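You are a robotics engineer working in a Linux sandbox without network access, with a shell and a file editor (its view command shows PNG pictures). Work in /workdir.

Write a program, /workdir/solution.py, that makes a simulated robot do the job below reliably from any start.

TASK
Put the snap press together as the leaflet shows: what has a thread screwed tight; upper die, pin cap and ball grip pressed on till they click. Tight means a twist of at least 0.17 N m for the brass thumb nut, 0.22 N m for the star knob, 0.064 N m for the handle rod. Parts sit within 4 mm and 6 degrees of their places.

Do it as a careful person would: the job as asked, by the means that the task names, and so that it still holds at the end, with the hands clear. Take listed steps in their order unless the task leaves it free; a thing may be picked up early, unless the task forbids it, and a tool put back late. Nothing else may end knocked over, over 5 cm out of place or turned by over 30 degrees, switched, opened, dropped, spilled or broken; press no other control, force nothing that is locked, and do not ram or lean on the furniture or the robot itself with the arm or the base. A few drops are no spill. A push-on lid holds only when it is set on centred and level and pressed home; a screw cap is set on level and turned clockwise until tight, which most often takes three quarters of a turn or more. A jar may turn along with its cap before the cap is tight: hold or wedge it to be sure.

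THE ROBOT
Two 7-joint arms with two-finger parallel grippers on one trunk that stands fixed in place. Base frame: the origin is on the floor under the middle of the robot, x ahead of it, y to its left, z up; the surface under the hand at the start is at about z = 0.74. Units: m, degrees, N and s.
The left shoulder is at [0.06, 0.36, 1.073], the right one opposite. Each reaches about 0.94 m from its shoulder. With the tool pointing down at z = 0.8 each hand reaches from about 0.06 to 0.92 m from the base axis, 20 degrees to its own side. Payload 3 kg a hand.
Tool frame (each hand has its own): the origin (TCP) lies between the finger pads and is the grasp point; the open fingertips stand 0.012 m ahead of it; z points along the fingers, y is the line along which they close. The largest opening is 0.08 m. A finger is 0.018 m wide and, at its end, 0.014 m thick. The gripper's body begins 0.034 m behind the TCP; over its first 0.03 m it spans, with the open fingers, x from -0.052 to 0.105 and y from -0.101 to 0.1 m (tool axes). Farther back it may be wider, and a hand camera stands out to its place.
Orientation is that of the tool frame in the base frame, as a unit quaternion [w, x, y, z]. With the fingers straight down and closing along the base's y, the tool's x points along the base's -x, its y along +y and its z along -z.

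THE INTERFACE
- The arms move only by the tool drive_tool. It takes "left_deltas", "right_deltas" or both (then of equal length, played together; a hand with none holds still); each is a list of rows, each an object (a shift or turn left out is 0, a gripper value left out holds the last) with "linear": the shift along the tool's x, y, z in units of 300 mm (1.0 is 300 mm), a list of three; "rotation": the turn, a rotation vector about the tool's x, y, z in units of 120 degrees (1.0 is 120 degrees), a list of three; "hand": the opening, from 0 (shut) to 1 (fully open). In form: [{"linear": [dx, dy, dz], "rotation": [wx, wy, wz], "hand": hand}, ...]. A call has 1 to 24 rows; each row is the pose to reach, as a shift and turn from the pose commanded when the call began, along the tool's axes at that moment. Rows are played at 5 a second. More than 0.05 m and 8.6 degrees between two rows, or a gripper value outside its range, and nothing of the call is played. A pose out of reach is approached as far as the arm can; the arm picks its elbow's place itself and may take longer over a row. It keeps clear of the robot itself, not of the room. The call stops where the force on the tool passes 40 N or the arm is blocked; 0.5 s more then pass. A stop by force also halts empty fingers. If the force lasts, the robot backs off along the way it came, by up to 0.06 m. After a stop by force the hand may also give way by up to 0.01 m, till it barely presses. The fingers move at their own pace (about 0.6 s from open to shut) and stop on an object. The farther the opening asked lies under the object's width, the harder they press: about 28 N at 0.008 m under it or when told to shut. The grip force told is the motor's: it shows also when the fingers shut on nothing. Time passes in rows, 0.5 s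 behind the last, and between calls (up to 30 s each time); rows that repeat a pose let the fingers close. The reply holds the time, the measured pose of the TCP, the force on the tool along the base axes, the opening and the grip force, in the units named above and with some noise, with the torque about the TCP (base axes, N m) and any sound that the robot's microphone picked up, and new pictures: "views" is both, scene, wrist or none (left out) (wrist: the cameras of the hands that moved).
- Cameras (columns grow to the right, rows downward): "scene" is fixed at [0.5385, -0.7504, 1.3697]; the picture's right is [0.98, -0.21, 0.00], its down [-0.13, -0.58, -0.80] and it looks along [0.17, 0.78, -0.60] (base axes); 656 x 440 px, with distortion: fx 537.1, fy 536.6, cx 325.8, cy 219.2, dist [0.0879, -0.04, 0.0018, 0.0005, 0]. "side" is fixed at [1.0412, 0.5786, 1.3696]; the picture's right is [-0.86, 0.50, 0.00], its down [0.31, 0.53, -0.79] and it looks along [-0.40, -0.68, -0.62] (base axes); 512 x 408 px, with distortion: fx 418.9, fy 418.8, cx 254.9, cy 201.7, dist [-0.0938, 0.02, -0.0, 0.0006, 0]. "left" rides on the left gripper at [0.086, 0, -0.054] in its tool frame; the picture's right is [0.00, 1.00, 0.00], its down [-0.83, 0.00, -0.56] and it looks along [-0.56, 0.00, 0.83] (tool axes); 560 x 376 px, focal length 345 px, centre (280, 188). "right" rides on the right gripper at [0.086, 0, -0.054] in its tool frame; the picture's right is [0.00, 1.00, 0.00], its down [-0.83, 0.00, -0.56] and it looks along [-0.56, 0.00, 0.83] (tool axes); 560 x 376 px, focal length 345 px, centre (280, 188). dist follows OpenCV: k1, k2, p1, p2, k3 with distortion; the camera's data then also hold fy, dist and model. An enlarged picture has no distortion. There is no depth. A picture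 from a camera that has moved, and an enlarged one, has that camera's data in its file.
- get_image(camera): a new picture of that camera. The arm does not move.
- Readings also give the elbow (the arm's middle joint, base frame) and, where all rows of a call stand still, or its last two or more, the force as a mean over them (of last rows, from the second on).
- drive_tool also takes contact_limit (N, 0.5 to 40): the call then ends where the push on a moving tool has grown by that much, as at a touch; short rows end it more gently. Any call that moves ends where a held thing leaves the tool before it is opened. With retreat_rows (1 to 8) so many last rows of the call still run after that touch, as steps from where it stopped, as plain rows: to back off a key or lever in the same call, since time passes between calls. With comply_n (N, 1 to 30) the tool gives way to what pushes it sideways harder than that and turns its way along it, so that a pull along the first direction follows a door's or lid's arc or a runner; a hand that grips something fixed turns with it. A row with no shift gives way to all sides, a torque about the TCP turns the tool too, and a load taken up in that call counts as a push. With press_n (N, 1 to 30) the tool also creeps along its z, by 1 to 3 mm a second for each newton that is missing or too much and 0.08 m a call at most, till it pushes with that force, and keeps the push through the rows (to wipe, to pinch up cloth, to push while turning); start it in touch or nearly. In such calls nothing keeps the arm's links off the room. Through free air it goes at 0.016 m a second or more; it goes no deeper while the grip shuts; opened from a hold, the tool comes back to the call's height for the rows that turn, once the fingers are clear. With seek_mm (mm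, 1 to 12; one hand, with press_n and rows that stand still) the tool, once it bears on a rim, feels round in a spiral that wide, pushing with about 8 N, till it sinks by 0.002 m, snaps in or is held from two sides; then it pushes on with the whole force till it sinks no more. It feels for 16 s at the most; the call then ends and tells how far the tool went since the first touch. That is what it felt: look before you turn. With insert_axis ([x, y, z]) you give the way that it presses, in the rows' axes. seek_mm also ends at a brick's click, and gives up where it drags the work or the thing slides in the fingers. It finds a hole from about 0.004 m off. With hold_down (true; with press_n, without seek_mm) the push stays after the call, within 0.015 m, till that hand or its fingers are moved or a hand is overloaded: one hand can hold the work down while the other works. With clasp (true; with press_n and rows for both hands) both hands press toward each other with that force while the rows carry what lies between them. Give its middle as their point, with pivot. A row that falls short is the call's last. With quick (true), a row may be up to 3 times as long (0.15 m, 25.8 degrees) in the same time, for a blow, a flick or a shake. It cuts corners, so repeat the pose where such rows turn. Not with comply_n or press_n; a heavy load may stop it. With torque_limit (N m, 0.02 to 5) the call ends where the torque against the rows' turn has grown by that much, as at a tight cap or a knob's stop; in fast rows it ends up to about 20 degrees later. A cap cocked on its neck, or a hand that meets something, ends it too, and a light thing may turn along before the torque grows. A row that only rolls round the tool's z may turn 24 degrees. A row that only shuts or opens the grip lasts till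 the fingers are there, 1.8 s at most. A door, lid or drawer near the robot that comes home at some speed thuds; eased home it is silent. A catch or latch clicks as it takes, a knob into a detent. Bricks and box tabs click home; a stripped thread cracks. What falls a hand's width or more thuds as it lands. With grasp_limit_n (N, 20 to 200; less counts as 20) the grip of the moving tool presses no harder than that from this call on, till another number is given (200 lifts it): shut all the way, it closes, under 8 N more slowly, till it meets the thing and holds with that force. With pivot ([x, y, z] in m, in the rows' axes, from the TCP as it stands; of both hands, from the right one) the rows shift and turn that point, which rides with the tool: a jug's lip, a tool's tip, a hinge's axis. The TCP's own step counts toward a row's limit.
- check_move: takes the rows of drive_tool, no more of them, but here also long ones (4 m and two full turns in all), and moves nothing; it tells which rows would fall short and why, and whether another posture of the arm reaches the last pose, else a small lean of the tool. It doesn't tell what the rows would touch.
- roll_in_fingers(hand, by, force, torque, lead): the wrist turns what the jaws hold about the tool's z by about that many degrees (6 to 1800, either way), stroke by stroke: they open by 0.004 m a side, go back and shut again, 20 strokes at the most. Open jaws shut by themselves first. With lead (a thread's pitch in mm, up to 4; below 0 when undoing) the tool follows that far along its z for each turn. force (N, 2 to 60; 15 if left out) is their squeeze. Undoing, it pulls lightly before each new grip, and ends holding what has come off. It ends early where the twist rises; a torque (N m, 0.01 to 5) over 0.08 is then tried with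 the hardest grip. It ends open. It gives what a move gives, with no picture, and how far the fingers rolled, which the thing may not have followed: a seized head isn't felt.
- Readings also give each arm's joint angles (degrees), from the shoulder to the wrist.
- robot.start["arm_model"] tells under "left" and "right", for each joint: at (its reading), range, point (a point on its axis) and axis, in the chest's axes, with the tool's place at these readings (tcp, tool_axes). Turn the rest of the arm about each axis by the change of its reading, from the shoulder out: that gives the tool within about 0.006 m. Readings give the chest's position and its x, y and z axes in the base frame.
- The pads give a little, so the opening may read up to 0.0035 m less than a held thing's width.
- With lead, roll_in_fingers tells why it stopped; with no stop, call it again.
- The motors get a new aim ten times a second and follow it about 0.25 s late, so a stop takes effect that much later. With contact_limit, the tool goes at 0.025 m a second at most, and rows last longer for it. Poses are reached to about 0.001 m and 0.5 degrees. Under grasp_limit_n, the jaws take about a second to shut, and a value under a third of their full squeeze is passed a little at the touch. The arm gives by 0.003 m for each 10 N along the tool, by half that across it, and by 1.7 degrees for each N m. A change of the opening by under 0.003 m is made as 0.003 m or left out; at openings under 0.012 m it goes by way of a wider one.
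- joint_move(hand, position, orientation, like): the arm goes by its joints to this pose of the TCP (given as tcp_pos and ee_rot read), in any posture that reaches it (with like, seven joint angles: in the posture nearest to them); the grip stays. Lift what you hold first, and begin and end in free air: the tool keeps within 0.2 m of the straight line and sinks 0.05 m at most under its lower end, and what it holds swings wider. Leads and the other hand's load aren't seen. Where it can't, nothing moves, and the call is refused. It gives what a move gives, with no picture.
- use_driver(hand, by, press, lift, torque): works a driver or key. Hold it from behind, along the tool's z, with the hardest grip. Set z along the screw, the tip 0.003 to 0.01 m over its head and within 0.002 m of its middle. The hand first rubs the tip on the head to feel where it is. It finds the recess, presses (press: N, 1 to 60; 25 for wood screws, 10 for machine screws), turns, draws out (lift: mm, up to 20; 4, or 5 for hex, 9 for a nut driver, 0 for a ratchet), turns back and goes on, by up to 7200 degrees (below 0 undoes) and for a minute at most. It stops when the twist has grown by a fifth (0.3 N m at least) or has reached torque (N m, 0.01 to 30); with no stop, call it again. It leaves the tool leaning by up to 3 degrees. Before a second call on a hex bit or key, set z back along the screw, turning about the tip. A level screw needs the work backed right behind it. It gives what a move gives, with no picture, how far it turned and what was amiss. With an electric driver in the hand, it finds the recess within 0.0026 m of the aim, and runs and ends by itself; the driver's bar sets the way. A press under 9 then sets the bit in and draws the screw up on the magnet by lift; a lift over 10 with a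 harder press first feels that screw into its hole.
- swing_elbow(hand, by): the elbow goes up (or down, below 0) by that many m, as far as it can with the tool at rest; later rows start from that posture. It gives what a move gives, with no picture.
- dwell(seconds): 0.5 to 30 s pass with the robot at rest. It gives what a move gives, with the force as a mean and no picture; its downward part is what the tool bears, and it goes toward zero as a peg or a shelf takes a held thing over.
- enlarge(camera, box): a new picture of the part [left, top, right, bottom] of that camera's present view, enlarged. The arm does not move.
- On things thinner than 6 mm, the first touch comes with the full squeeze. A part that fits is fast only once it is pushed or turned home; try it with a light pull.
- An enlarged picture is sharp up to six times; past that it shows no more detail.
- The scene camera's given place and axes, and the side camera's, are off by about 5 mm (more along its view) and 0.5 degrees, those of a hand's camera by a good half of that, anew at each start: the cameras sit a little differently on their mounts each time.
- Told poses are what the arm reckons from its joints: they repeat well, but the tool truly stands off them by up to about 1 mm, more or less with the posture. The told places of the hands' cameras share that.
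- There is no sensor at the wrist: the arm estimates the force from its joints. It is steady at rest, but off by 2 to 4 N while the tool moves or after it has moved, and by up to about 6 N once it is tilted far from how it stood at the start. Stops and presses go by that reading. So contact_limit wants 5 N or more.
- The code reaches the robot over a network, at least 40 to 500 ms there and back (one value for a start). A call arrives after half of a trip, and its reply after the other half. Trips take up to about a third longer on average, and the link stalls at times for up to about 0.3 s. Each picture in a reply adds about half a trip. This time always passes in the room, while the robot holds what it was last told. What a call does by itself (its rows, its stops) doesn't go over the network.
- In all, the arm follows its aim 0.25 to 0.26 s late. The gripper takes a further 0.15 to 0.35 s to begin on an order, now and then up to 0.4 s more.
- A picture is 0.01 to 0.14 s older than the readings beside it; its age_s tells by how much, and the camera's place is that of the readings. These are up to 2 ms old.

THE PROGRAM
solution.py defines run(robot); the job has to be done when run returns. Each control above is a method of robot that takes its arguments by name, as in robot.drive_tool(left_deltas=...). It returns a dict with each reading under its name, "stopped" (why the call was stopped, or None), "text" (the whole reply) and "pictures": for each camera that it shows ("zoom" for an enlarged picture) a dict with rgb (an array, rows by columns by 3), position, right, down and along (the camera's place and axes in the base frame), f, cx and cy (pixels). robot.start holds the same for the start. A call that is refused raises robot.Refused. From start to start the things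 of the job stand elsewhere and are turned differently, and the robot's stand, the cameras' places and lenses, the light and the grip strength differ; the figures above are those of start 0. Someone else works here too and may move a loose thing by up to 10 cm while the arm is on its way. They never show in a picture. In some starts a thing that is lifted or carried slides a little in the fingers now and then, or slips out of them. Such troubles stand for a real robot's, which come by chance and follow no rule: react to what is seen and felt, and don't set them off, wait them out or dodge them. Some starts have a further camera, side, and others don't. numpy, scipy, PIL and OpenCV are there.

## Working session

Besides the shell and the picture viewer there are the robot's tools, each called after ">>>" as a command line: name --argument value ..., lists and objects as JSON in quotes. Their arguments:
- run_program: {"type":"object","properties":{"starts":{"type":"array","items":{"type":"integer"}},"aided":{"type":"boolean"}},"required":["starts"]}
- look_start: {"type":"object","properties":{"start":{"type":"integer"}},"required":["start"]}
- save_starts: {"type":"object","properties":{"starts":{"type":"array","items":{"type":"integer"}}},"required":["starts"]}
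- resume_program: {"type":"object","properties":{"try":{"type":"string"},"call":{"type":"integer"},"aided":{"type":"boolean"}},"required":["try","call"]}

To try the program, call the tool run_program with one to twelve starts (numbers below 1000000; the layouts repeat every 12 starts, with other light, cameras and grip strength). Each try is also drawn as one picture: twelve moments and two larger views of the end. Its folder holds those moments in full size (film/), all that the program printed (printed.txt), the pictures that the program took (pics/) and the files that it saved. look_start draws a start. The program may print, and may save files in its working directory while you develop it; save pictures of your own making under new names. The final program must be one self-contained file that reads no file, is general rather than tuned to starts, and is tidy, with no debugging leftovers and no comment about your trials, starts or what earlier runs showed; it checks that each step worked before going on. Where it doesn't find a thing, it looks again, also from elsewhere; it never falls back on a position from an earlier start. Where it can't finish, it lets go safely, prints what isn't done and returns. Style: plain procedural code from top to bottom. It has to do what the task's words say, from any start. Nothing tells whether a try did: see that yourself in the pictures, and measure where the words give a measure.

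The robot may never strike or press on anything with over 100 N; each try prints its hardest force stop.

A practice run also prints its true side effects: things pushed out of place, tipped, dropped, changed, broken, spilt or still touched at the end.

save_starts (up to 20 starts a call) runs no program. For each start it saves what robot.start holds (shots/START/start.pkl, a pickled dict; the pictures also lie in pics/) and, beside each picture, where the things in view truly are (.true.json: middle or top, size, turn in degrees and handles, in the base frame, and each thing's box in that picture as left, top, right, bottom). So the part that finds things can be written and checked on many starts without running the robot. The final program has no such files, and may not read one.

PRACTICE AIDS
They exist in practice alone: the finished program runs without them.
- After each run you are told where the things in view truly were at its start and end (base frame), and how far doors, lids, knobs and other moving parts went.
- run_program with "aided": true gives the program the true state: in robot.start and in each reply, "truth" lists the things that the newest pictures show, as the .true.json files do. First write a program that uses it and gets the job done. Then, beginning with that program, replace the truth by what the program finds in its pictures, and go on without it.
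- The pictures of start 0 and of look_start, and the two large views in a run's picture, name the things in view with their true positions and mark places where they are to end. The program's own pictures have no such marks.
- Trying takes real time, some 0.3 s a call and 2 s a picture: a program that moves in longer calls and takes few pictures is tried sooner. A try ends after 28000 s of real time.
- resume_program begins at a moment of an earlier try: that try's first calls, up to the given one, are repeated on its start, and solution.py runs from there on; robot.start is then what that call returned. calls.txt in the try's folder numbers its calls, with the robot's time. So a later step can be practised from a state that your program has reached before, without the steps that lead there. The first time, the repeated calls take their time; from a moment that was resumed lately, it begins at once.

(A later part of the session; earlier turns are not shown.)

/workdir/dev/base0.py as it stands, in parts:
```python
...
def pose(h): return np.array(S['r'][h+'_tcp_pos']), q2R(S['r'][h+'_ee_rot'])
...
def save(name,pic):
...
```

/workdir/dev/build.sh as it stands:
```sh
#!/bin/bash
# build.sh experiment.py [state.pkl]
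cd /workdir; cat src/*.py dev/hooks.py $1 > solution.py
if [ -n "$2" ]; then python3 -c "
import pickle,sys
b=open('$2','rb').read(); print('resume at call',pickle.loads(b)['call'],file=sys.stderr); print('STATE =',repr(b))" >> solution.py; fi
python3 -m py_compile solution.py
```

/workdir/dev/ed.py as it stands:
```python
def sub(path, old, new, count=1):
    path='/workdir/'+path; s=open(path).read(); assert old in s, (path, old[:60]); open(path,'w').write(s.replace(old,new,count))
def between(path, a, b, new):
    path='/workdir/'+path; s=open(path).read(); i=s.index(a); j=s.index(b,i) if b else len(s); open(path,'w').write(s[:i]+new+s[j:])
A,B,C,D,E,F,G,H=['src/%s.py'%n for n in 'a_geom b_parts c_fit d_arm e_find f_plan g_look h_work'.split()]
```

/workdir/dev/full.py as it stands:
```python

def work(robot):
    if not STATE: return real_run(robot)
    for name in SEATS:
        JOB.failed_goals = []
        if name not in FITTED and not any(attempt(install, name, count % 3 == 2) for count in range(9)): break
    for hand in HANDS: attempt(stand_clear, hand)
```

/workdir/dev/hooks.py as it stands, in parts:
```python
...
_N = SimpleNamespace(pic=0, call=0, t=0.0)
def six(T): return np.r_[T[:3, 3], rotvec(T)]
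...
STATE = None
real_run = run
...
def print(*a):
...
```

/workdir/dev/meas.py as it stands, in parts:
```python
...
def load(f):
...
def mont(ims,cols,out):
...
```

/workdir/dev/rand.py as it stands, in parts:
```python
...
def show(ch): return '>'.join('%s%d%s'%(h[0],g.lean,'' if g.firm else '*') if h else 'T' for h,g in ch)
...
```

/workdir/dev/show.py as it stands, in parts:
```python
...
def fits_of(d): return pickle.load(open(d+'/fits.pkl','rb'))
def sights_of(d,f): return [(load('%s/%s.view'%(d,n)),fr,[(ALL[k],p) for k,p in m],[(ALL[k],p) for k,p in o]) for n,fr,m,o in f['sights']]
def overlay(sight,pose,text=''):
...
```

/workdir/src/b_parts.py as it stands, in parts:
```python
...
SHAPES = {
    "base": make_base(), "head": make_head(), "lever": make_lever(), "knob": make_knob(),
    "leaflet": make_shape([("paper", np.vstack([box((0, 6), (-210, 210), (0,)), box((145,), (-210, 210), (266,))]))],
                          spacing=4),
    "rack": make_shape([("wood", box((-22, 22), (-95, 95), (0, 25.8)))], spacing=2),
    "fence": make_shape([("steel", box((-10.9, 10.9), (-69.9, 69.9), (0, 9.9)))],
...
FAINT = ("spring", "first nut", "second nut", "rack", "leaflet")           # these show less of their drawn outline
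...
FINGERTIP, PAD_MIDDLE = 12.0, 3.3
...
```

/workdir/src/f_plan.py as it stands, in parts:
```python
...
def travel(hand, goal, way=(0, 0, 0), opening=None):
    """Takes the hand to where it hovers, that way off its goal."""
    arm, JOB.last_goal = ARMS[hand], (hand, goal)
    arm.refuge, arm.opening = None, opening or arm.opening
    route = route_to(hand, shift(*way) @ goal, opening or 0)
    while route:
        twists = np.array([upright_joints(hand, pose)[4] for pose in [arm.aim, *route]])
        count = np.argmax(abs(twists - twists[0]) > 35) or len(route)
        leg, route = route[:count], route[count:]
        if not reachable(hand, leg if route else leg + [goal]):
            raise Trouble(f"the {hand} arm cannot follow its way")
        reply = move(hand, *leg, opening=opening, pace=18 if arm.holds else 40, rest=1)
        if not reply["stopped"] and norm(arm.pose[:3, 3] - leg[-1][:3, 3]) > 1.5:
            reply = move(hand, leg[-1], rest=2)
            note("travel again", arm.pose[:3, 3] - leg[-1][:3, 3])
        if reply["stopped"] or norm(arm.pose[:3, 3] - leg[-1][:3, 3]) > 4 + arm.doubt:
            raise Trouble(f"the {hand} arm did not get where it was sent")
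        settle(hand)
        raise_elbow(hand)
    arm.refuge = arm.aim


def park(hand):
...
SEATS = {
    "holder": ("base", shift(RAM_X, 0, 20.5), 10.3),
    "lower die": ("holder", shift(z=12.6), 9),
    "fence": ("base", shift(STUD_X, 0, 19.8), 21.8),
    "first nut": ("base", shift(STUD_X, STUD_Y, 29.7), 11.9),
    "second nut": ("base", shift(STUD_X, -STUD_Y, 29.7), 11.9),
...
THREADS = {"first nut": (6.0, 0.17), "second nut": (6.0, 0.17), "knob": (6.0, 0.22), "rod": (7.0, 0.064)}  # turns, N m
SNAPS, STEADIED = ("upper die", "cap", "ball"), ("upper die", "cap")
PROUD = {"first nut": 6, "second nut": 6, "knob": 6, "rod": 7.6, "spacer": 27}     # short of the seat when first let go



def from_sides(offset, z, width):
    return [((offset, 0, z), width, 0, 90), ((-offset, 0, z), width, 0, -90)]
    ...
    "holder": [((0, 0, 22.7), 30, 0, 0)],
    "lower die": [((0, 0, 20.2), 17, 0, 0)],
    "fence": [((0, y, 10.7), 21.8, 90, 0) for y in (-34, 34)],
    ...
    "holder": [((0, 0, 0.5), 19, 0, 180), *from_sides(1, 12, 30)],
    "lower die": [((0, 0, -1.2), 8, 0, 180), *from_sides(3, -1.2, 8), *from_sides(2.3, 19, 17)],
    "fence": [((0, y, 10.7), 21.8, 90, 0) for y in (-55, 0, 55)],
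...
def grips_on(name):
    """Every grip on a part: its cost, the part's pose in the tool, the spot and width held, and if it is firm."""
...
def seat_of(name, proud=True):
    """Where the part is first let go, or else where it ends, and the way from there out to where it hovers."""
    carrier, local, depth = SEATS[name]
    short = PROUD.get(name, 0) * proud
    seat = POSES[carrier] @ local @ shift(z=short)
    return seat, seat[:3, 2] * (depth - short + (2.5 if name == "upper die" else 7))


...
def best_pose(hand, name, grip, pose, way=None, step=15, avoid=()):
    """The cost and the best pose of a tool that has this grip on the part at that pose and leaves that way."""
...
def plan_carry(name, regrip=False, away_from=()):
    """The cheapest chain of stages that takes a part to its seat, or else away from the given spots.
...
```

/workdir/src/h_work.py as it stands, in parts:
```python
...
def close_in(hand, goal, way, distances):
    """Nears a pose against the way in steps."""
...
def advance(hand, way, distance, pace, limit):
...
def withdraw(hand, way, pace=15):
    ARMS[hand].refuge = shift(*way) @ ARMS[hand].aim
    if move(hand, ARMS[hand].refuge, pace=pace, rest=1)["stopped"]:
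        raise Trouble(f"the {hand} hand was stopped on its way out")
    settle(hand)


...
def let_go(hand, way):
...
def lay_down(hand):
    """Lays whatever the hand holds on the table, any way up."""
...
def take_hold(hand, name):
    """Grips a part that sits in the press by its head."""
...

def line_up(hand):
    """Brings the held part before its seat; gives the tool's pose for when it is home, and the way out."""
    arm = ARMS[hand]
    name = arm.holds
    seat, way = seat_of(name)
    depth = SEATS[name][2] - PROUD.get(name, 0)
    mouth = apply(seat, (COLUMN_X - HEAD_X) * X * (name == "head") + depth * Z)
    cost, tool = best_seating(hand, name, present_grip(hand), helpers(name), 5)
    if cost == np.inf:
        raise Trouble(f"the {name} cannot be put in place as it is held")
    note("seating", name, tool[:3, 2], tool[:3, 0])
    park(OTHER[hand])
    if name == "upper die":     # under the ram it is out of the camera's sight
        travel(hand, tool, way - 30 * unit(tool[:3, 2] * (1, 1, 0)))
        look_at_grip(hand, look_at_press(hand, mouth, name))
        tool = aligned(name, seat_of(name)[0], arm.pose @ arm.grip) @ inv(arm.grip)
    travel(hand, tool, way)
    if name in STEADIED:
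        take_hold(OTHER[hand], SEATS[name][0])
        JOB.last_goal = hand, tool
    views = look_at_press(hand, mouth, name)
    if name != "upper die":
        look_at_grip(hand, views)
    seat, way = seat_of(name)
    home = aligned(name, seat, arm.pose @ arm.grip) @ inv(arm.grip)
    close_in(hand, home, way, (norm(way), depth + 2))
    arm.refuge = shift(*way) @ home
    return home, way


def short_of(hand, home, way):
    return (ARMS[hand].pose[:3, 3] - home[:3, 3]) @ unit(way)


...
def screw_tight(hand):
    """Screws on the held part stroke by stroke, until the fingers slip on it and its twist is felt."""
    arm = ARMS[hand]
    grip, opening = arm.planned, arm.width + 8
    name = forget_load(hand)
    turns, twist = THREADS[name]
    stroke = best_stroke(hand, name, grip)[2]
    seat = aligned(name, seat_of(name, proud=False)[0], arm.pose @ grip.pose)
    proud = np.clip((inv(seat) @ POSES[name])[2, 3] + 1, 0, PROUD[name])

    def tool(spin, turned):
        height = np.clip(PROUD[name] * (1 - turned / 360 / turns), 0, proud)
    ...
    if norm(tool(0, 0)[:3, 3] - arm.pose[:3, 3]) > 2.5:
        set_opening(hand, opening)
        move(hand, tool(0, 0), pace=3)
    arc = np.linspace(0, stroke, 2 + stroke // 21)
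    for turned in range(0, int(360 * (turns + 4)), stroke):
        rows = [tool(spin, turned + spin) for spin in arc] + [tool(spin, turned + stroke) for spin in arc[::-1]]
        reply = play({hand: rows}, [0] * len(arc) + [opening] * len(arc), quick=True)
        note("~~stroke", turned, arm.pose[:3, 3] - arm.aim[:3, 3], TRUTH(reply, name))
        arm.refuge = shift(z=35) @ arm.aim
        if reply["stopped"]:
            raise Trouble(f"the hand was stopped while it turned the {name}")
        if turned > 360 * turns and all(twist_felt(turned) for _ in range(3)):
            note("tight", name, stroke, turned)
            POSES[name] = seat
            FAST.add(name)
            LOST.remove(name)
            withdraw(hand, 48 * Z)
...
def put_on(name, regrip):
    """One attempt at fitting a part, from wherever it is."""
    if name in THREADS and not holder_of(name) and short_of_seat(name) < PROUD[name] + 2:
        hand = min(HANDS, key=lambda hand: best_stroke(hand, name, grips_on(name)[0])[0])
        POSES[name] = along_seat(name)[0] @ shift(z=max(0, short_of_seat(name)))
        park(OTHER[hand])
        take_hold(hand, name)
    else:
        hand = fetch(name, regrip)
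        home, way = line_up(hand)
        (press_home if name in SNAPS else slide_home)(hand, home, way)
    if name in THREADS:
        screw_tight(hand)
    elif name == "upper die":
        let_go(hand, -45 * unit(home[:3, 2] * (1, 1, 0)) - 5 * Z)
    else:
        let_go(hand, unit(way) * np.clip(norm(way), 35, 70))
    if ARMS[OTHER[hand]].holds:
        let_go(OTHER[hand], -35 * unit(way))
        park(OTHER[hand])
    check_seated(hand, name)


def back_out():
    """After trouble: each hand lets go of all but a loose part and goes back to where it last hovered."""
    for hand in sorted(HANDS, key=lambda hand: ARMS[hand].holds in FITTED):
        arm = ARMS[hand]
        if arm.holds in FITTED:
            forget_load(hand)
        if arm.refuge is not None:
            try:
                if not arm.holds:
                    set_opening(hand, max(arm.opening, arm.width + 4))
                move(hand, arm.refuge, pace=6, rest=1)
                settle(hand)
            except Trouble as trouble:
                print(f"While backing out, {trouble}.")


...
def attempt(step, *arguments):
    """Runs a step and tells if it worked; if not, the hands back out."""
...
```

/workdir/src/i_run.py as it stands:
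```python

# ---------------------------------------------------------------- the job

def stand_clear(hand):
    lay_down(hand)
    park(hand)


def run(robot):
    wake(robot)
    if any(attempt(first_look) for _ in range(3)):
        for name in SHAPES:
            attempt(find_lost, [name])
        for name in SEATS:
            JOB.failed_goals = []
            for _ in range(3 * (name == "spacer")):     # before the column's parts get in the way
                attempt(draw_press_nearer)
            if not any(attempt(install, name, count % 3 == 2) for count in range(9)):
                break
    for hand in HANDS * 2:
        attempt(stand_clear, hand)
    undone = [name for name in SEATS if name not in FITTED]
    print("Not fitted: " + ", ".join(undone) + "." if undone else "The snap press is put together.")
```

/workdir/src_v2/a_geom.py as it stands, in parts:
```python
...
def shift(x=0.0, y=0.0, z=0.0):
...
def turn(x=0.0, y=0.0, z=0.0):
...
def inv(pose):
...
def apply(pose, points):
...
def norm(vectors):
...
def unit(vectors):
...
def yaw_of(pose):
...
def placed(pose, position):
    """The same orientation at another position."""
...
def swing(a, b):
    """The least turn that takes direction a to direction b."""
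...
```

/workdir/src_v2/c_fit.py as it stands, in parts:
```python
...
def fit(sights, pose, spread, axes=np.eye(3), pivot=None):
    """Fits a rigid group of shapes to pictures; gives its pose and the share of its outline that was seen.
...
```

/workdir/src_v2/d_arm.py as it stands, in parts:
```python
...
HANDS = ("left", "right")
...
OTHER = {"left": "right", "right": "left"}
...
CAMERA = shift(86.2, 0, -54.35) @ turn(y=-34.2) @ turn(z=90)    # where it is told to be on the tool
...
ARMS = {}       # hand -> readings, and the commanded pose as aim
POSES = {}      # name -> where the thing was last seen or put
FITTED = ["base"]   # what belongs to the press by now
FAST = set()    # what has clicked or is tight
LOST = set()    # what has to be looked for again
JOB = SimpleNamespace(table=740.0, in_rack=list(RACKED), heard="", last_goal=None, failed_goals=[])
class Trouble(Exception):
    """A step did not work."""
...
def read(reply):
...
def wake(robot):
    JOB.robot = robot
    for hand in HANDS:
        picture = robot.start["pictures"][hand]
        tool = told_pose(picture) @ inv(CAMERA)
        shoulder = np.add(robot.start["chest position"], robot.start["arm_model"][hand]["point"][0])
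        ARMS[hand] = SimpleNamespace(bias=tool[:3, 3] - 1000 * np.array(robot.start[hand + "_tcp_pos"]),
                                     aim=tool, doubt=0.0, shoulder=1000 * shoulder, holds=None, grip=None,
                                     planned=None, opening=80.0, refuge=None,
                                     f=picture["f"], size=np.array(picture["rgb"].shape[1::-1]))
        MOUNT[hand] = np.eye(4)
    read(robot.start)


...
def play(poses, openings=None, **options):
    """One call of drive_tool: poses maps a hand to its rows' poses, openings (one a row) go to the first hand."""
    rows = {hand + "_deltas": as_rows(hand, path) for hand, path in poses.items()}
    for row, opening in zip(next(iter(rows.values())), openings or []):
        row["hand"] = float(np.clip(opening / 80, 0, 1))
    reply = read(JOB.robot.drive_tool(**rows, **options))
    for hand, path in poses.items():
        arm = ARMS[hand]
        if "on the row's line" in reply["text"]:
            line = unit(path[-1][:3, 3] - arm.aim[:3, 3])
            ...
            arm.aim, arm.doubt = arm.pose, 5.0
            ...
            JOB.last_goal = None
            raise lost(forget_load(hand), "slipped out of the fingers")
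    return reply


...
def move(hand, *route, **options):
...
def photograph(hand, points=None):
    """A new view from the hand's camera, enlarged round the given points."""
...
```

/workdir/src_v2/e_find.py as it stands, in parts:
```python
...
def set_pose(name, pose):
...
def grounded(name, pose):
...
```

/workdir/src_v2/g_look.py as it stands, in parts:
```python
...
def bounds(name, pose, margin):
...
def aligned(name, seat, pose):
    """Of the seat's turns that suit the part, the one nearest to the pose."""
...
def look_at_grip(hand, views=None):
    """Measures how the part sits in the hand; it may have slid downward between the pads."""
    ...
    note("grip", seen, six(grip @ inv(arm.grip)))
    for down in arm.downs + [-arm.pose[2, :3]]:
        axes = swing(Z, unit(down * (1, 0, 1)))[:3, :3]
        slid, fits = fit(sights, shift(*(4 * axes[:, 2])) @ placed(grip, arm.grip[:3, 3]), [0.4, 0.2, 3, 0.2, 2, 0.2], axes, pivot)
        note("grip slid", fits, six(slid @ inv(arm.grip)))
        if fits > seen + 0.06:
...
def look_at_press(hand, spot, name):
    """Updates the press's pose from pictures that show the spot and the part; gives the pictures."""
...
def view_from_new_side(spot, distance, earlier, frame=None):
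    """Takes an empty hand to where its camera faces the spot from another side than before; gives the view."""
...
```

```bash
cd /workdir; cp -r src src_v3; python3 - <<'E'
exec(open('dev/ed.py').read())
sub(G,'''    for down in arm.downs + [-arm.pose[2, :3]]:
        axes = swing(Z, unit(down * (1, 0, 1)))[:3, :3]
        slid, fits = fit(sights, shift(*(4 * axes[:, 2])) @ placed(grip, arm.grip[:3, 3]), [0.4, 0.2, 3, 0.2, 2, 0.2], axes, pivot)
''','''    unmoved = arm.grip @ turn(z=yaw_of(inv(arm.grip) @ grip))
    for slide, down in itertools.product((4, 10, 16, 22), arm.downs + [-arm.pose[2, :3]]):
        if slide > 4 and (seen > 0.65 or slide > SHAPES[name].radius * 0.6):
            break
        axes = swing(Z, unit(down * (1, 0, 1)))[:3, :3]
        slid, fits = fit(sights, shift(*(slide * axes[:, 2])) @ unmoved, [0.4, 0.2, 3, 0.2, 2, 0.2], axes, pivot)
''')
between(H,'''    if name == "upper die":     # under the ram it is out''','''def short_of(hand''','''    aside = 30 * way_from_under(name, tool)     # under the head the part would be out of the camera's sight
    travel(hand, tool, way + aside)
    if name in STEADIED:
        take_hold(OTHER[hand], SEATS[name][0])
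        JOB.last_goal = hand, tool
    look_at_grip(hand, look_at_press(hand, mouth, name))
    seat, way = seat_of(name)
    home = aligned(name, seat, arm.pose @ arm.grip) @ inv(arm.grip)
    if name == "upper die":     # with the ram lifted, the fingers pass well over the lower die
        withdraw(OTHER[hand], RAM_LIFT * Z, pace=2)
        home, way = shift(z=RAM_LIFT) @ home, way - 3 * Z
    if aside.any():
        close_in(hand, shift(*way) @ home, aside, [30])
    close_in(hand, home, way, (norm(way), depth + 2))
    arm.refuge = [shift(*way) @ home, shift(*(way + aside)) @ home]
    return home, way


''')
sub(H,'''        withdraw(OTHER[hand], RAM_LIFT * Z, pace=2)
''','''        advance(OTHER[hand], way, RAM_LIFT, 2, 15)
''')
sub(H,'''def line_up(hand):''','''def way_from_under(name, tool):
    """The level direction in which the hand leaves a seat under the head; zero for any other seat."""
    return -unit(tool[:3, 2] * (1, 1, 0)) * (name in DIES and "head" in FITTED)


def line_up(hand):''')
sub(H,'''    elif name == "upper die":
        let_go(hand, -45 * unit(home[:3, 2] * (1, 1, 0)) - 5 * Z)
    else:
        let_go(hand, unit(way) * np.clip(norm(way), 35, 70))
''','''    elif way_from_under(name, home).any():
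        let_go(hand, 45 * way_from_under(name, home) + 4 * unit(way))
    else:
        let_go(hand, unit(way) * np.clip(norm(way), 35, 70))
    if name == "upper die":
        advance(OTHER[hand], Z, RAM_LIFT, 2, 15)
''')
sub(H,'''    """One attempt at fitting a part, from wherever it is."""
''','''    """One attempt at fitting a part, from wherever it is."""
    FAST.discard(name)
''')
sub(F,'''(2.5 if name == "upper die" else 7)''','''(1 if name == "upper die" else 7)''')
sub(F,'''SNAPS, STEADIED = ("upper die", "cap", "ball"), ("upper die", "cap")
''','''SNAPS, STEADIED, DIES = ("upper die", "cap", "ball"), ("upper die", "cap"), ("upper die", "lower die")
RAM_LIFT = 5.0
''')
sub(F,'''# short of the seat when first let go



''','''# short of the seat when first let go


''')
sub(F,'''    "lower die": [((0, 0, 20.2), 17, 0, 0)],''','''    "lower die": [((0, 0, 20.2), 17, 0, 0), *from_sides(2.3, 21, 17)],''')
sub(F,''', *from_sides(3, -1.2, 8), *from_sides(2.3, 19, 17)],''',''', *from_sides(3, -1.2, 8)],''')
# refuge as a route
sub(D,'refuge=None','refuge=[]')
sub(F,'arm.refuge, arm.opening = None,','arm.refuge, arm.opening = [],')
sub(F,'    arm.refuge = arm.aim\n','    arm.refuge = [arm.aim]\n')
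sub(H,'''    ARMS[hand].refuge = shift(*way) @ ARMS[hand].aim
    if move(hand, ARMS[hand].refuge,''','''    ARMS[hand].refuge = [shift(*way) @ ARMS[hand].aim]
    if move(hand, *ARMS[hand].refuge,''')
sub(H,'arm.refuge = shift(z=35) @ arm.aim','arm.refuge = [shift(z=35) @ arm.aim]')
sub(H,'if arm.refuge is not None:','if arm.refuge:')
sub(H,'move(hand, arm.refuge, pace=6','move(hand, *arm.refuge, pace=6')
sub(H,'grip, opening = arm.planned, arm.width + 8','grip, opening = arm.planned, max(arm.width, arm.planned.width - 1) + 8')
open('src/g_look.py','a').write('''

def inspect_press():
    """Looks the press over from several sides; what does not show in its place no longer counts as fitted."""
    doubtful, views = FITTED[1:], []
    for _ in range(3):
        for view in view_from_new_side(apply(POSES["base"], 130 * Z), 330, views) if doubtful else []:
            views.append(view)
            set_pose("base", fit(sights_of("base", [view]), POSES["base"], [2, 2, 1, 0, 0, 0.5])[0])
            for name in list(doubtful):
                sights = sights_of(name, [photograph(view.hand, bounds(name, POSES[name], 8))])
                seen = fit(sights, POSES[name], [0.8, 0.8, 0.8, 0.5, 0.5, 20 * (name == "knob")])[1]
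                note("INSPECT", name, seen)
                if seen > (0.4 if name in FAINT else 0.5):
                    doubtful.remove(name)
    FITTED[:] = [name for name in FITTED if name not in doubtful]
    LOST.update(doubtful)
''')
open('src/i_run.py','w').write('''

# ---------------------------------------------------------------- the job

def assemble():
    """Fits the missing parts in their order, as far as that works."""
    for name in SEATS:
        if name not in FITTED:
            JOB.failed_goals = []
            for _ in range(2 * (name == "spacer")):     # before the column's parts get in the way
                attempt(draw_press_nearer)
            if not any(attempt(install, name, count % 3 == 2) for count in range(9)):
                return


def stand_clear(hand):
    lay_down(hand)
    park(hand)


def run(robot):
    wake(robot)
    if any(attempt(first_look) for _ in range(3)):
        for name in SHAPES:
            attempt(find_lost, [name])
        assemble()
        attempt(inspect_press)
        assemble()
    for hand in HANDS * 2:
        attempt(stand_clear, hand)
    undone = [name for name in SEATS if name not in FITTED]
    print("Not fitted: " + ", ".join(undone) + "." if undone else "The snap press is put together.")
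''')
open('dev/full.py','w').write('''
def work(robot):
    if not STATE: return real_run(robot)
    for a in ARMS.values(): a.refuge = []
    assemble(); attempt(inspect_press); assemble()
    for hand in HANDS: attempt(stand_clear, hand)
''')
E
cat > /tmp/t2.py <<'E'
import sys; __name__='y'
exec(open('/workdir/dev/show.py').read())
def note(*a): print(*a)
d='/workdir/runs/036_start140'
st=pickle.load(open(d+'/state_cap.pkl','rb')); POSES.update(st['POSES']); FITTED[:]=st['FITTED']; ARMS.update(st['ARMS']); JOB.in_rack=[]
f=[f for f in fits_of(d) if f['call']==820 and 'genexpr' in f['who']][0]
V=[load(d+'/p111.view'),load(d+'/p112.view')]
a=ARMS['right']; a.holds='rod'; a.grip=f['pose']; a.pose=f['sights'][0][1]; a.width=V[0].width; a.downs=[Z]
t=time.time(); look_at_grip('right',V); print(six(a.grip),time.time()-t)
E
OMP_NUM_THREADS=1 python3 /tmp/t2.py
```

```text
Traceback (most recent call last):
  File "/tmp/t2.py", line 9, in <module>
    t=time.time(); look_at_grip('right',V); print(six(a.grip),time.time()-t)
                   ~~~~~~~~~~~~^^^^^^^^^^^
  File "/workdir/src/g_look.py", line 45, in look_at_grip
    sights = sights_of(name, views, arm.pose)
TypeError: sights_of() takes 2 positional arguments but 3 were given
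```

```bash
cd /workdir; sed -i 's/sights_of(d,f)/sights_in(d,f)/g' dev/show.py; OMP_NUM_THREADS=1 python3 /tmp/t2.py
```

```text
grip 0.4184909861579232 [ 1.41  0.01  1.64 -0.09  4.93  0.  ]
grip slid 0.40626583756053686 [ 0.42  0.09  7.17 -0.03  5.76 -0.01]
grip slid 0.4080597065474998 [ 0.45  0.06  7.08 -0.06  5.75 -0.01]
grip slid 0.4031457198740452 [ 1.78 -0.02 12.15  0.03  9.82 -0.02]
grip slid 0.3936799336772727 [ 1.76 -0.02 12.15  0.05  9.81 -0.02]
grip slid 0.4331505501040671 [ 3.61 -0.05 24.2   0.01 11.24 -0.02]
grip slid 0.43348648501922715 [ 2.88  0.   24.51  0.07 12.49 -0.02]
grip slid 0.4732319866651371 [ 4.55 -0.11 24.29 -0.07  9.51 -0.02]
grip slid 0.4726174566682576 [ 4.56 -0.11 24.26 -0.06  9.47 -0.02]
[   6.76    0.1    59.82    0.   -175.07    0.13] 0.5671994686126709
```

```bash
cd /workdir; cat >> /tmp/t2.py <<'E'
a.grip=f['pose']; S=sights_of('rod',V,a.pose); R=[]
for z in range(0,26,4):
  for x in (-6,-3,0,3,6):
    for r in (-8,0,8,16):
      g,s=fit(S,shift(x,0,z)@shift(z=3.3)@turn(y=r)@shift(z=-3.3)@a.grip,[1.5,.2,2,1,3,.2],pivot=PAD_MIDDLE*Z); R.append((s,six(g@inv(a.grip)),g))
R.sort(key=lambda r:-r[0])
for r in R[:6]: print(r[:2])
print(V[0].width)
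mont([overlay(s,R[0][2]) for s in S],2)
E
OMP_NUM_THREADS=1 python3 /tmp/t2.py | tail -7
```

```text
(np.float64(0.6237764004567254), array([ 9.85, -0.3 , 19.14, -0.17,  3.12, -0.02]))
(np.float64(0.622041129170437), array([ 9.72, -0.3 , 19.25, -0.18,  3.17, -0.01]))
(np.float64(0.6218457324712893), array([ 9.73, -0.3 , 19.25, -0.18,  3.2 , -0.04]))
(np.float64(0.6217277955219319), array([ 9.7 , -0.3 , 19.27, -0.18,  3.22, -0.02]))
(np.float64(0.6214117631670634), array([ 9.98, -0.3 , 19.01, -0.16,  2.96, -0.06]))
(np.float64(0.6207223109629291), array([ 9.93, -0.3 , 19.08, -0.17,  3.1 , -0.05]))
7.0
```

View /workdir/pics/m1.png

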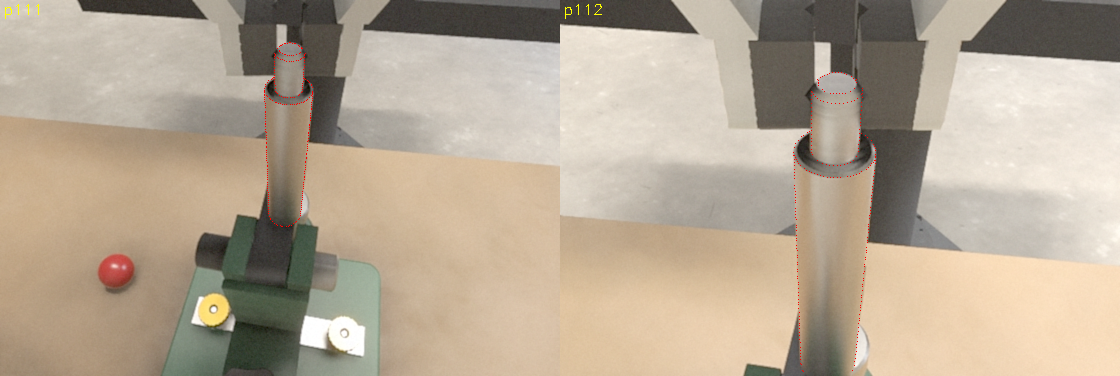

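```bash
cd /workdir; python3 - <<'E'
exec(open('dev/ed.py').read())
between(G,'''    spread = [0.7, 0.2, 0.6 if''','''    if seen < 0.3:
        raise Trouble(f"the {name} does not show in the hand")''','''    long = SHAPES[name].radius > 28
    spread = [0.7, 0.2, 0.6 if long else 0.08, 0.2, 2, 0.2]     # a small part's distance does not show
    axes = swing(Z, unit(pivot - CAMERA[:3, 3]))[:3, :3]
    grip, seen = max((fit(sights, start, spread, axes, pivot) for start in starts), key=lambda found: found[1])
    note("grip", seen, six(grip @ inv(arm.grip)))
    slides = [(4 * unit(down * (1, 0, 1)), [0.4, 0.2, 3, 0.2, 2, 0.2]) for down in arm.downs + [-arm.pose[2, :3]]]
    if long and seen < 0.6:
        slides += [(np.array([x, 0, z]), [3.5, 0.2, 3.5, 0.2, 5, 0.2]) for x in range(-16, 17, 8) for z in (2, 10, 18)]
    unmoved = placed(grip, arm.grip[:3, 3]) if name == "knob" else arm.grip
    for slide, spread in slides:
        slid, fits = fit(sights, shift(*slide) @ unmoved, spread, swing(Z, unit(slide))[:3, :3], pivot)
        note("grip slid", fits, six(slid @ inv(arm.grip)))
        if fits > seen + 0.06:
            grip, seen = slid, fits
''')
E
sed -i '/^a.grip=f/,$d' /tmp/t2.py; OMP_NUM_THREADS=1 python3 /tmp/t2.py | tail -8
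cat > /tmp/t3.py <<'E'
import sys; sys.argv=['x']; __name__='y'
exec(open('/workdir/dev/rand.py').read())
st=pickle.load(open('/workdir/runs/036_start134/state_end.pkl','rb')); POSES.clear(); POSES.update(st['POSES']); FITTED[:]=st['FITTED']; ARMS.update(st['ARMS']); JOB.in_rack=[]
n='lower die'; FITTED.remove(n)
POSES[n]=grounded(n,shift(713,-28,0)@turn(y=180))
print([(h[0],g.lean,g.spot,round(c)) for h in HANDS for g in grips_on(n) for c in [best_pose(h,n,g,POSES[n])[0]] if c<np.inf])
print([(h[0],g.lean,g.spot,round(c)) for h in HANDS for g in grips_on(n) if g.firm for c in [best_pose(h,n,g,*seat_of(n))[0]] if c<np.inf])
t=time.time(); ch=plan_carry(n); print(ch and show(ch),time.time()-t)
E
OMP_NUM_THREADS=1 python3 /tmp/t3.py; OMP_NUM_THREADS=1 ONLY="lower die,upper die" python3 dev/plan.py 2 9
```

```text
grip slid 0.61765607844543 [ 9.94 -0.3  19.07 -0.15  3.14 -0.02]
grip slid 0.47540216094629745 [10.69 -0.28 17.3  -0.13  1.98 -0.04]
grip slid 0.6220967982738008 [ 9.99 -0.3  19.02 -0.16  3.07 -0.06]
grip slid 0.6185693173063758 [ 9.97 -0.3  19.04 -0.16  3.08 -0.06]
grip slid 0.5067542215031684 [10.97 -0.29 16.61 -0.19  2.98 -0.06]
grip slid 0.624490436456179 [10.03 -0.29 18.98 -0.16  3.02 -0.09]
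grip slid 0.6195342472315915 [ 9.99 -0.29 19.02 -0.15  3.07 -0.1 ]
[  13.46   -0.14   77.43    0.05 -176.83    0.23] 1.0741796493530273
[]
[('l', -7, (2.3, 0, 21), 63), ('l', -14, (2.3, 0, 21), 51), ('r', -7, (2.3, 0, 21), 76), ('r', -14, (2.3, 0, 21), 43)]
None 1.8440608978271484
2 lower  c28 r-14; upper  c404 r-7*>l-21*>r-7 t14; 
9 lower  c40 r-30; upper  c416 r-21*>l-21*>r-7 t14; 
```

```bash
cd /workdir; cat > dev/drop.py <<'E'

_move = move
_D = SimpleNamespace(parts=set(), rng=None)
def move(hand, *route, **k):
    arm = ARMS[hand]
    if arm.holds in _D.parts and arm.holds not in FITTED and k.get('pace') == 18 and len(route) > 2 and _D.rng.uniform() < (0.4 if arm.holds in ('upper die', 'ram') else 0.9):
        _D.parts.remove(arm.holds); cut = int(_D.rng.integers(0, len(route) - 1))
        if cut: _move(hand, *route[:cut], **k)
        note('TROUBLE-INJECT', arm.holds, (arm.pose @ arm.grip)[:3, 3], cut, len(route))
        _move(hand, *route[cut:cut + 3], pace=18, opening=arm.width + 6)
        _move(hand, arm.aim, opening=0, rest=3)
        return _move(hand, *route[min(cut + 3, len(route) - 1):], **k)
    return _move(hand, *route, **k)
_GIVEN_UP = set()
def assemble():
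    for name in SEATS:
        needs = {SEATS[name][0], {'head': 'spacer', 'collar': 'head', 'knob': 'collar', 'ram': 'spring', 'pin': 'lever', 'rod': 'pin', 'lever': 'ram'}.get(name, 'base')}
        if name not in FITTED and name not in _GIVEN_UP and needs <= set(FITTED):
            JOB.failed_goals = []
            for _ in range(2 * (name == "spacer")): attempt(draw_press_nearer)
            t = _N.t
            if not any(attempt(install, name, count % 3 == 2) for count in range(7) if _N.t < t + 520):
                note('TROUBLE-GAVEUP', name); _GIVEN_UP.add(name); save('gaveup_' + name)
def work(robot):
    _D.rng = np.random.default_rng(int(robot.start['pictures']['left']['rgb'].sum()))
    _D.parts = set(_D.rng.choice(list(SEATS), 10, replace=False))
    real_run(robot)
E
dev/build.sh dev/drop.py
```

```text
(no output)
```

>>> run_program --starts '[4,14,7,11]' --aided true

```text
start 4: the program ran to its end; ended at 1206 s after 738 calls; force stops 0; side effects: none; picture: runs/037_start4/film.png
truly, at the start (base frame, m): press base middle [0.73, -0.012, 0.818], turned -78.0 degrees; die holder middle [0.749, -0.168, 0.75], turned -61.0 degrees; cupped lower die middle [0.83, -0.189, 0.767], turned -92.0 degrees; cloth fence middle [0.581, -0.272, 0.745], turned -94.0 degrees; square spacer middle [0.872, 0.101, 0.757], turned -79.0 degrees; press head middle [0.644, 0.165, 0.787], turned -68.0 degrees; clamp collar middle [0.88, 0.175, 0.744], turned -107.0 degrees; return spring middle [0.811, 0.183, 0.752], turned -109.0 degrees; press ram middle [0.688, 0.323, 0.78], turned -117.0 degrees; lever block middle [0.651, 0.246, 0.758], turned -112.0 degrees; pivot pin middle [0.827, -0.279, 0.772], turned -92.0 degrees; brass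 thumb nut middle [0.565, -0.067, 0.747], turned -99.0 degrees; brass thumb nut middle [0.646, -0.151, 0.747], turned -125.0 degrees; star knob middle [0.879, 0.278, 0.75], turned -95.0 degrees; brass upper die middle [0.828, -0.234, 0.769], turned -92.0 degrees; pin cap middle [0.702, -0.289, 0.747], turned -90.0 degrees
truly, at the end (base frame, m): press base middle [0.73, -0.012, 0.818], turned -78.0 degrees; die holder middle [0.686, -0.021, 0.771], turned -59.0 degrees; cupped lower die middle [0.686, -0.021, 0.783], turned -79.0 degrees; cloth fence middle [0.717, -0.015, 0.765], turned -78.0 degrees; square spacer middle [0.779, -0.001, 0.822], turned -168.0 degrees; press head middle [0.731, -0.011, 0.887], turned -78.0 degrees; clamp collar middle [0.89, 0.046, 0.744], turned -126.0 degrees; return spring middle [0.685, -0.021, 0.886], turned -22.0 degrees; press ram middle [0.665, 0.265, 0.766], turned -175.0 degrees; lever block middle [0.651, 0.246, 0.758], turned -111.0 degrees; pivot pin middle [0.827, -0.279, 0.772], turned -92.0 degrees; brass thumb nut middle [0.728, -0.065, 0.777], turned -91.0 degrees; brass thumb nut middle [0.706, 0.037, 0.777], turned -38.0 degrees; star knob middle [0.879, 0.278, 0.75], turned -95.0 degrees; brass upper die middle [0.828, -0.234, 0.769], turned -92.0 degrees; pin cap middle [0.684, -0.244, 0.747], turned -88.0 degrees
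Not fitted: collar, knob, ram, upper die, lever, pin, cap, rod, ball.

start 14: the program ran to its end; ended at 1055 s after 694 calls; force stops 0; side effects: none; picture: runs/037_start14/film.png
truly, at the start (base frame, m): press base middle [0.742, 0.014, 0.818], turned -75.0 degrees; die holder middle [0.717, -0.163, 0.75], turned -62.0 degrees; cupped lower die middle [0.861, -0.202, 0.767], turned -111.0 degrees; cloth fence middle [0.568, -0.131, 0.745], turned -84.0 degrees; square spacer middle [0.805, 0.157, 0.757], turned -120.0 degrees; press head middle [0.636, 0.172, 0.787], turned -74.0 degrees; clamp collar middle [0.91, 0.154, 0.744], turned -123.0 degrees; return spring middle [0.821, 0.271, 0.752], turned -113.0 degrees; press ram middle [0.874, 0.28, 0.78], turned -57.0 degrees; lever block middle [0.6, 0.265, 0.758], turned -99.0 degrees; pivot pin middle [0.829, -0.286, 0.772], turned -111.0 degrees; brass thumb nut middle [0.635, -0.164, 0.747], turned -70.0 degrees; brass thumb nut middle [0.634, -0.215, 0.747], turned -104.0 degrees; star knob middle [0.836, 0.218, 0.75], turned -71.0 degrees; brass upper die middle [0.845, -0.244, 0.769], turned -111.0 degrees; pin cap middle [0.699, -0.337, 0.747], turned -57.0 degrees
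truly, at the end (base frame, m): press base middle [0.741, 0.013, 0.818], turned -75.0 degrees; die holder middle [0.697, 0.001, 0.771], turned -51.0 degrees; cupped lower die middle [0.697, 0.001, 0.783], turned -85.0 degrees; cloth fence middle [0.728, 0.009, 0.765], turned -74.0 degrees; square spacer middle [0.742, 0.04, 0.788], turned -111.0 degrees; press head middle [0.636, 0.172, 0.787], turned -74.0 degrees; clamp collar middle [0.91, 0.154, 0.744], turned -123.0 degrees; return spring middle [0.821, 0.271, 0.752], turned -113.0 degrees; press ram middle [0.874, 0.28, 0.78], turned -57.0 degrees; lever block middle [0.6, 0.265, 0.758], turned -99.0 degrees; pivot pin middle [0.829, -0.286, 0.772], turned -111.0 degrees; brass thumb nut middle [0.742, -0.041, 0.777], turned -36.0 degrees; brass thumb nut middle [0.714, 0.059, 0.777], turned -63.0 degrees; star knob middle [0.836, 0.218, 0.75], turned -71.0 degrees; brass upper die middle [0.845, -0.244, 0.769], turned -111.0 degrees; pin cap middle [0.699, -0.337, 0.747], turned -57.0 degrees
Not fitted: spacer, head, collar, knob, spring, ram, upper die, lever, pin, cap, rod, ball.

start 7: the program ran to its end; ended at 1217 s after 801 calls; force stops 0; side effects: none; picture: runs/037_start7/film.png
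truly, at the start (base frame, m): press base middle [0.758, 0.006, 0.818], turned -92.0 degrees; die holder middle [0.732, -0.144, 0.75], turned -97.0 degrees; cupped lower die middle [0.793, -0.179, 0.767], turned -79.0 degrees; cloth fence middle [0.592, -0.175, 0.745], turned -107.0 degrees; square spacer middle [0.895, 0.133, 0.757], turned -107.0 degrees; press head middle [0.685, 0.157, 0.787], turned -103.0 degrees; clamp collar middle [0.844, 0.213, 0.744], turned -98.0 degrees; return spring middle [0.821, 0.153, 0.752], turned -107.0 degrees; press ram middle [0.692, 0.305, 0.78], turned -106.0 degrees; lever block middle [0.606, 0.25, 0.758], turned -112.0 degrees; pivot pin middle [0.81, -0.267, 0.772], turned -79.0 degrees; brass thumb nut middle [0.653, -0.132, 0.747], turned -94.0 degrees; brass thumb nut middle [0.678, -0.218, 0.747], turned -67.0 degrees; star knob middle [0.939, 0.268, 0.75], turned -52.0 degrees; brass upper die middle [0.801, -0.223, 0.769], turned -79.0 degrees; pin cap middle [0.613, -0.276, 0.747], turned -111.0 degrees
truly, at the end (base frame, m): press base middle [0.757, 0.006, 0.818], turned -93.0 degrees; die holder middle [0.712, 0.008, 0.771], turned -125.0 degrees; cupped lower die middle [0.711, 0.007, 0.783], turned -100.0 degrees; cloth fence middle [0.744, 0.007, 0.765], turned -93.0 degrees; square spacer middle [0.807, 0.004, 0.822], turned -92.0 degrees; press head middle [0.713, 0.134, 0.767], turned 99.0 degrees; clamp collar middle [0.844, 0.213, 0.744], turned -98.0 degrees; return spring middle [0.821, 0.153, 0.752], turned -107.0 degrees; press ram middle [0.692, 0.305, 0.78], turned -106.0 degrees; lever block middle [0.606, 0.25, 0.758], turned -112.0 degrees; pivot pin middle [0.81, -0.267, 0.772],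 turned -79.0 degrees; brass thumb nut middle [0.742, -0.045, 0.777], turned -84.0 degrees; brass thumb nut middle [0.747, 0.059, 0.777], turned -128.0 degrees; star knob middle [0.939, 0.268, 0.75], turned -52.0 degrees; brass upper die middle [0.801, -0.223, 0.769], turned -79.0 degrees; pin cap middle [0.613, -0.276, 0.747], turned -111.0 degrees
Not fitted: head, collar, knob, spring, ram, upper die, lever, pin, cap, rod, ball.

start 11: the program ran to its end; ended at 1860 s after 1069 calls; force stops 1, the hardest at 40 N; side effects: none; picture: runs/037_start11/film.png
truly, at the start (base frame, m): press base middle [0.748, 0.006, 0.818], turned -74.0 degrees; die holder middle [0.74, -0.143, 0.75], turned -105.0 degrees; cupped lower die middle [0.819, -0.169, 0.767], turned -84.0 degrees; cloth fence middle [0.561, -0.184, 0.745], turned -89.0 degrees; square spacer middle [0.925, 0.145, 0.757], turned -110.0 degrees; press head middle [0.666, 0.174, 0.787], turned -91.0 degrees; clamp collar middle [0.878, 0.268, 0.744], turned -68.0 degrees; return spring middle [0.837, 0.192, 0.752], turned -89.0 degrees; press ram middle [0.695, 0.328, 0.78], turned -105.0 degrees; lever block middle [0.638, 0.27, 0.758], turned -75.0 degrees; pivot pin middle [0.828, -0.258, 0.772], turned -84.0 degrees; brass thumb nut middle [0.604, -0.054, 0.747], turned -103.0 degrees; brass thumb nut middle [0.646, -0.137, 0.747], turned -107.0 degrees; star knob middle [0.776, 0.182, 0.75], turned -98.0 degrees; brass upper die middle [0.823, -0.214, 0.769], turned -84.0 degrees; pin cap middle [0.766, -0.326, 0.747], turned -100.0 degrees
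truly, at the end (base frame, m): press base middle [0.747, 0.006, 0.818], turned -75.0 degrees; die holder middle [0.704, -0.006, 0.771], turned -94.0 degrees; cupped lower die middle [0.705, -0.006, 0.783], turned -79.0 degrees; cloth fence middle [0.735, 0.002, 0.765], turned -74.0 degrees; square spacer middle [0.795, 0.019, 0.822], turned -164.0 degrees; press head middle [0.725, 0.054, 0.831], turned -79.0 degrees; clamp collar middle [0.878, 0.268, 0.744], turned -68.0 degrees; return spring middle [0.837, 0.192, 0.752], turned -89.0 degrees; press ram middle [0.695, 0.328, 0.78], turned -105.0 degrees; lever block middle [0.638, 0.27, 0.758], turned -75.0 degrees; pivot pin middle [0.828, -0.258, 0.772], turned -84.0 degrees; brass thumb nut middle [0.721, 0.052, 0.777], turned -11.0 degrees; brass thumb nut middle [0.749, -0.048, 0.777], turned -67.0 degrees; star knob middle [0.776, 0.182, 0.75], turned -98.0 degrees; brass upper die middle [0.823, -0.214, 0.769], turned -84.0 degrees; pin cap middle [0.766, -0.326, 0.747], turned -100.0 degrees
Not fitted: first nut, head, collar, knob, spring, ram, upper die, lever, pin, cap, rod, ball.
```

```bash
cd /workdir; for d in runs/037*; do echo "== $(basename $d)"; grep -E "TROUBLE|STATE|Traceback" $d/log.txt | sed -E 's/\|[0-9]+ / /; s/TROUBLE //; s/ out of the fingers//; s/STATE/OK/; s/ the / /; s/\.[0-9]+//g; s/  +/ /g' | awk '{k=$0; sub(/^[0-9]+ /,"",k); if(k!=p) printf "%s; ", $0; else printf "+"; p=k}'; echo; done; python3 - <<'E'
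import cv2,glob,numpy as np
ims=[]
for s in (4,14,7,11):
    f=sorted(glob.glob('/workdir/runs/037_start%d/film/*'%s))[-1]; im=cv2.imread(f); print(im.shape); ims.append(im)
h,w=ims[0].shape[:2]
c=[cv2.resize(i[60:260,310:580],None,fx=2.4,fy=2.4,interpolation=cv2.INTER_CUBIC) for i in ims]
cv2.imwrite('/workdir/pics/m1.png',np.vstack([np.hstack(c[:2]),np.hstack(c[2:])]))
E
```

```text
== 037_start11
29 OK holder; 49 OK lower die; 76 OK fence; 129 OK first nut; 143 TROUBLE-INJECT second nut [ 665 -120 754] 1 7; 145 second nut slipped; 234 OK second nut; 252 TROUBLE-INJECT spacer [637 72 778] 8 13; 254 spacer slipped; 334 OK spacer; 345 TROUBLE-INJECT head [726 54 818] 7 13; 347 head slipped; 424 head cannot be found; +++672 TROUBLE-GAVEUP head; 672 OK gaveup_head; 781 first nut cannot be found; +++1067 TROUBLE-GAVEUP first nut; 1067 OK gaveup_first nut; 1069 OK end; 
== 037_start14
18 TROUBLE-INJECT holder [ 715 -163 755 ] 0 7; 20 holder slipped; 55 OK holder; 81 OK lower die; 98 TROUBLE-INJECT fence [621 -42 765] 3 7; 100 fence slipped; 154 OK fence; 165 TROUBLE-INJECT first nut [ 642 -182 766] 1 10; 167 first nut slipped; 188 first nut is not where it was; 273 OK first nut; 285 TROUBLE-INJECT second nut [ 654 -140 754] 1 7; 287 second nut slipped; 353 OK second nut; 366 TROUBLE-INJECT spacer [728 52 806] 10 16; 368 spacer slipped; 459 spacer cannot be found; +664 spacer is out of reach; +++680 TROUBLE-GAVEUP spacer; 680 OK gaveup_spacer; 694 OK end; 
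== 037_start4
29 OK holder; 37 TROUBLE-INJECT lower die [ 831 -187 780] 0 8; 39 lower die slipped; 77 OK lower die; 104 OK fence; 156 OK first nut; 207 OK second nut; 223 TROUBLE-INJECT spacer [857 83 803] 2 5; 225 spacer slipped; 285 OK spacer; 294 head slipped; 337 OK head; 351 TROUBLE-INJECT collar [813 56 877] 8 11; 353 collar slipped; 377 collar is out of reach; +++++401 TROUBLE-GAVEUP collar; 401 OK gaveup_collar; 410 TROUBLE-INJECT spring [689 105 754] 4 16; 412 spring slipped; 449 OK spring; 457 TROUBLE-INJECT ram [687 321 834] 0 4; 459 ram slipped; 567 ram cannot be found; 693 TROUBLE-INJECT ball [ 661 -354 755. ] 4 7; 695 ball slipped; 708 TROUBLE-INJECT cap [ 692 -253 754] 1 15; 710 cap slipped; 712 ram cannot be drawn clear; ++718 TROUBLE-GAVEUP ram; 718 OK gaveup_ram; 738 OK end; 
== 037_start7
17 TROUBLE-INJECT holder [ 726 -106 766 ] 1 5; 19 holder slipped; 67 OK holder; 76 TROUBLE-INJECT lower die [ 766 -117 767 ] 2 8; 78 lower die slipped; 117 OK lower die; 138 OK fence; 225 OK first nut; 293 OK second nut; 307 TROUBLE-INJECT spacer [818 131 815] 4 8; 309 spacer slipped; 357 OK spacer; 370 TROUBLE-INJECT head [747 31 913] 9 11; 372 head slipped; 470 head cannot be found; +++788 TROUBLE-GAVEUP head; 788 OK gaveup_head; 801 OK end; 
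(400, 640, 3)
(400, 640, 3)
(400, 640, 3)
(400, 640, 3)
```

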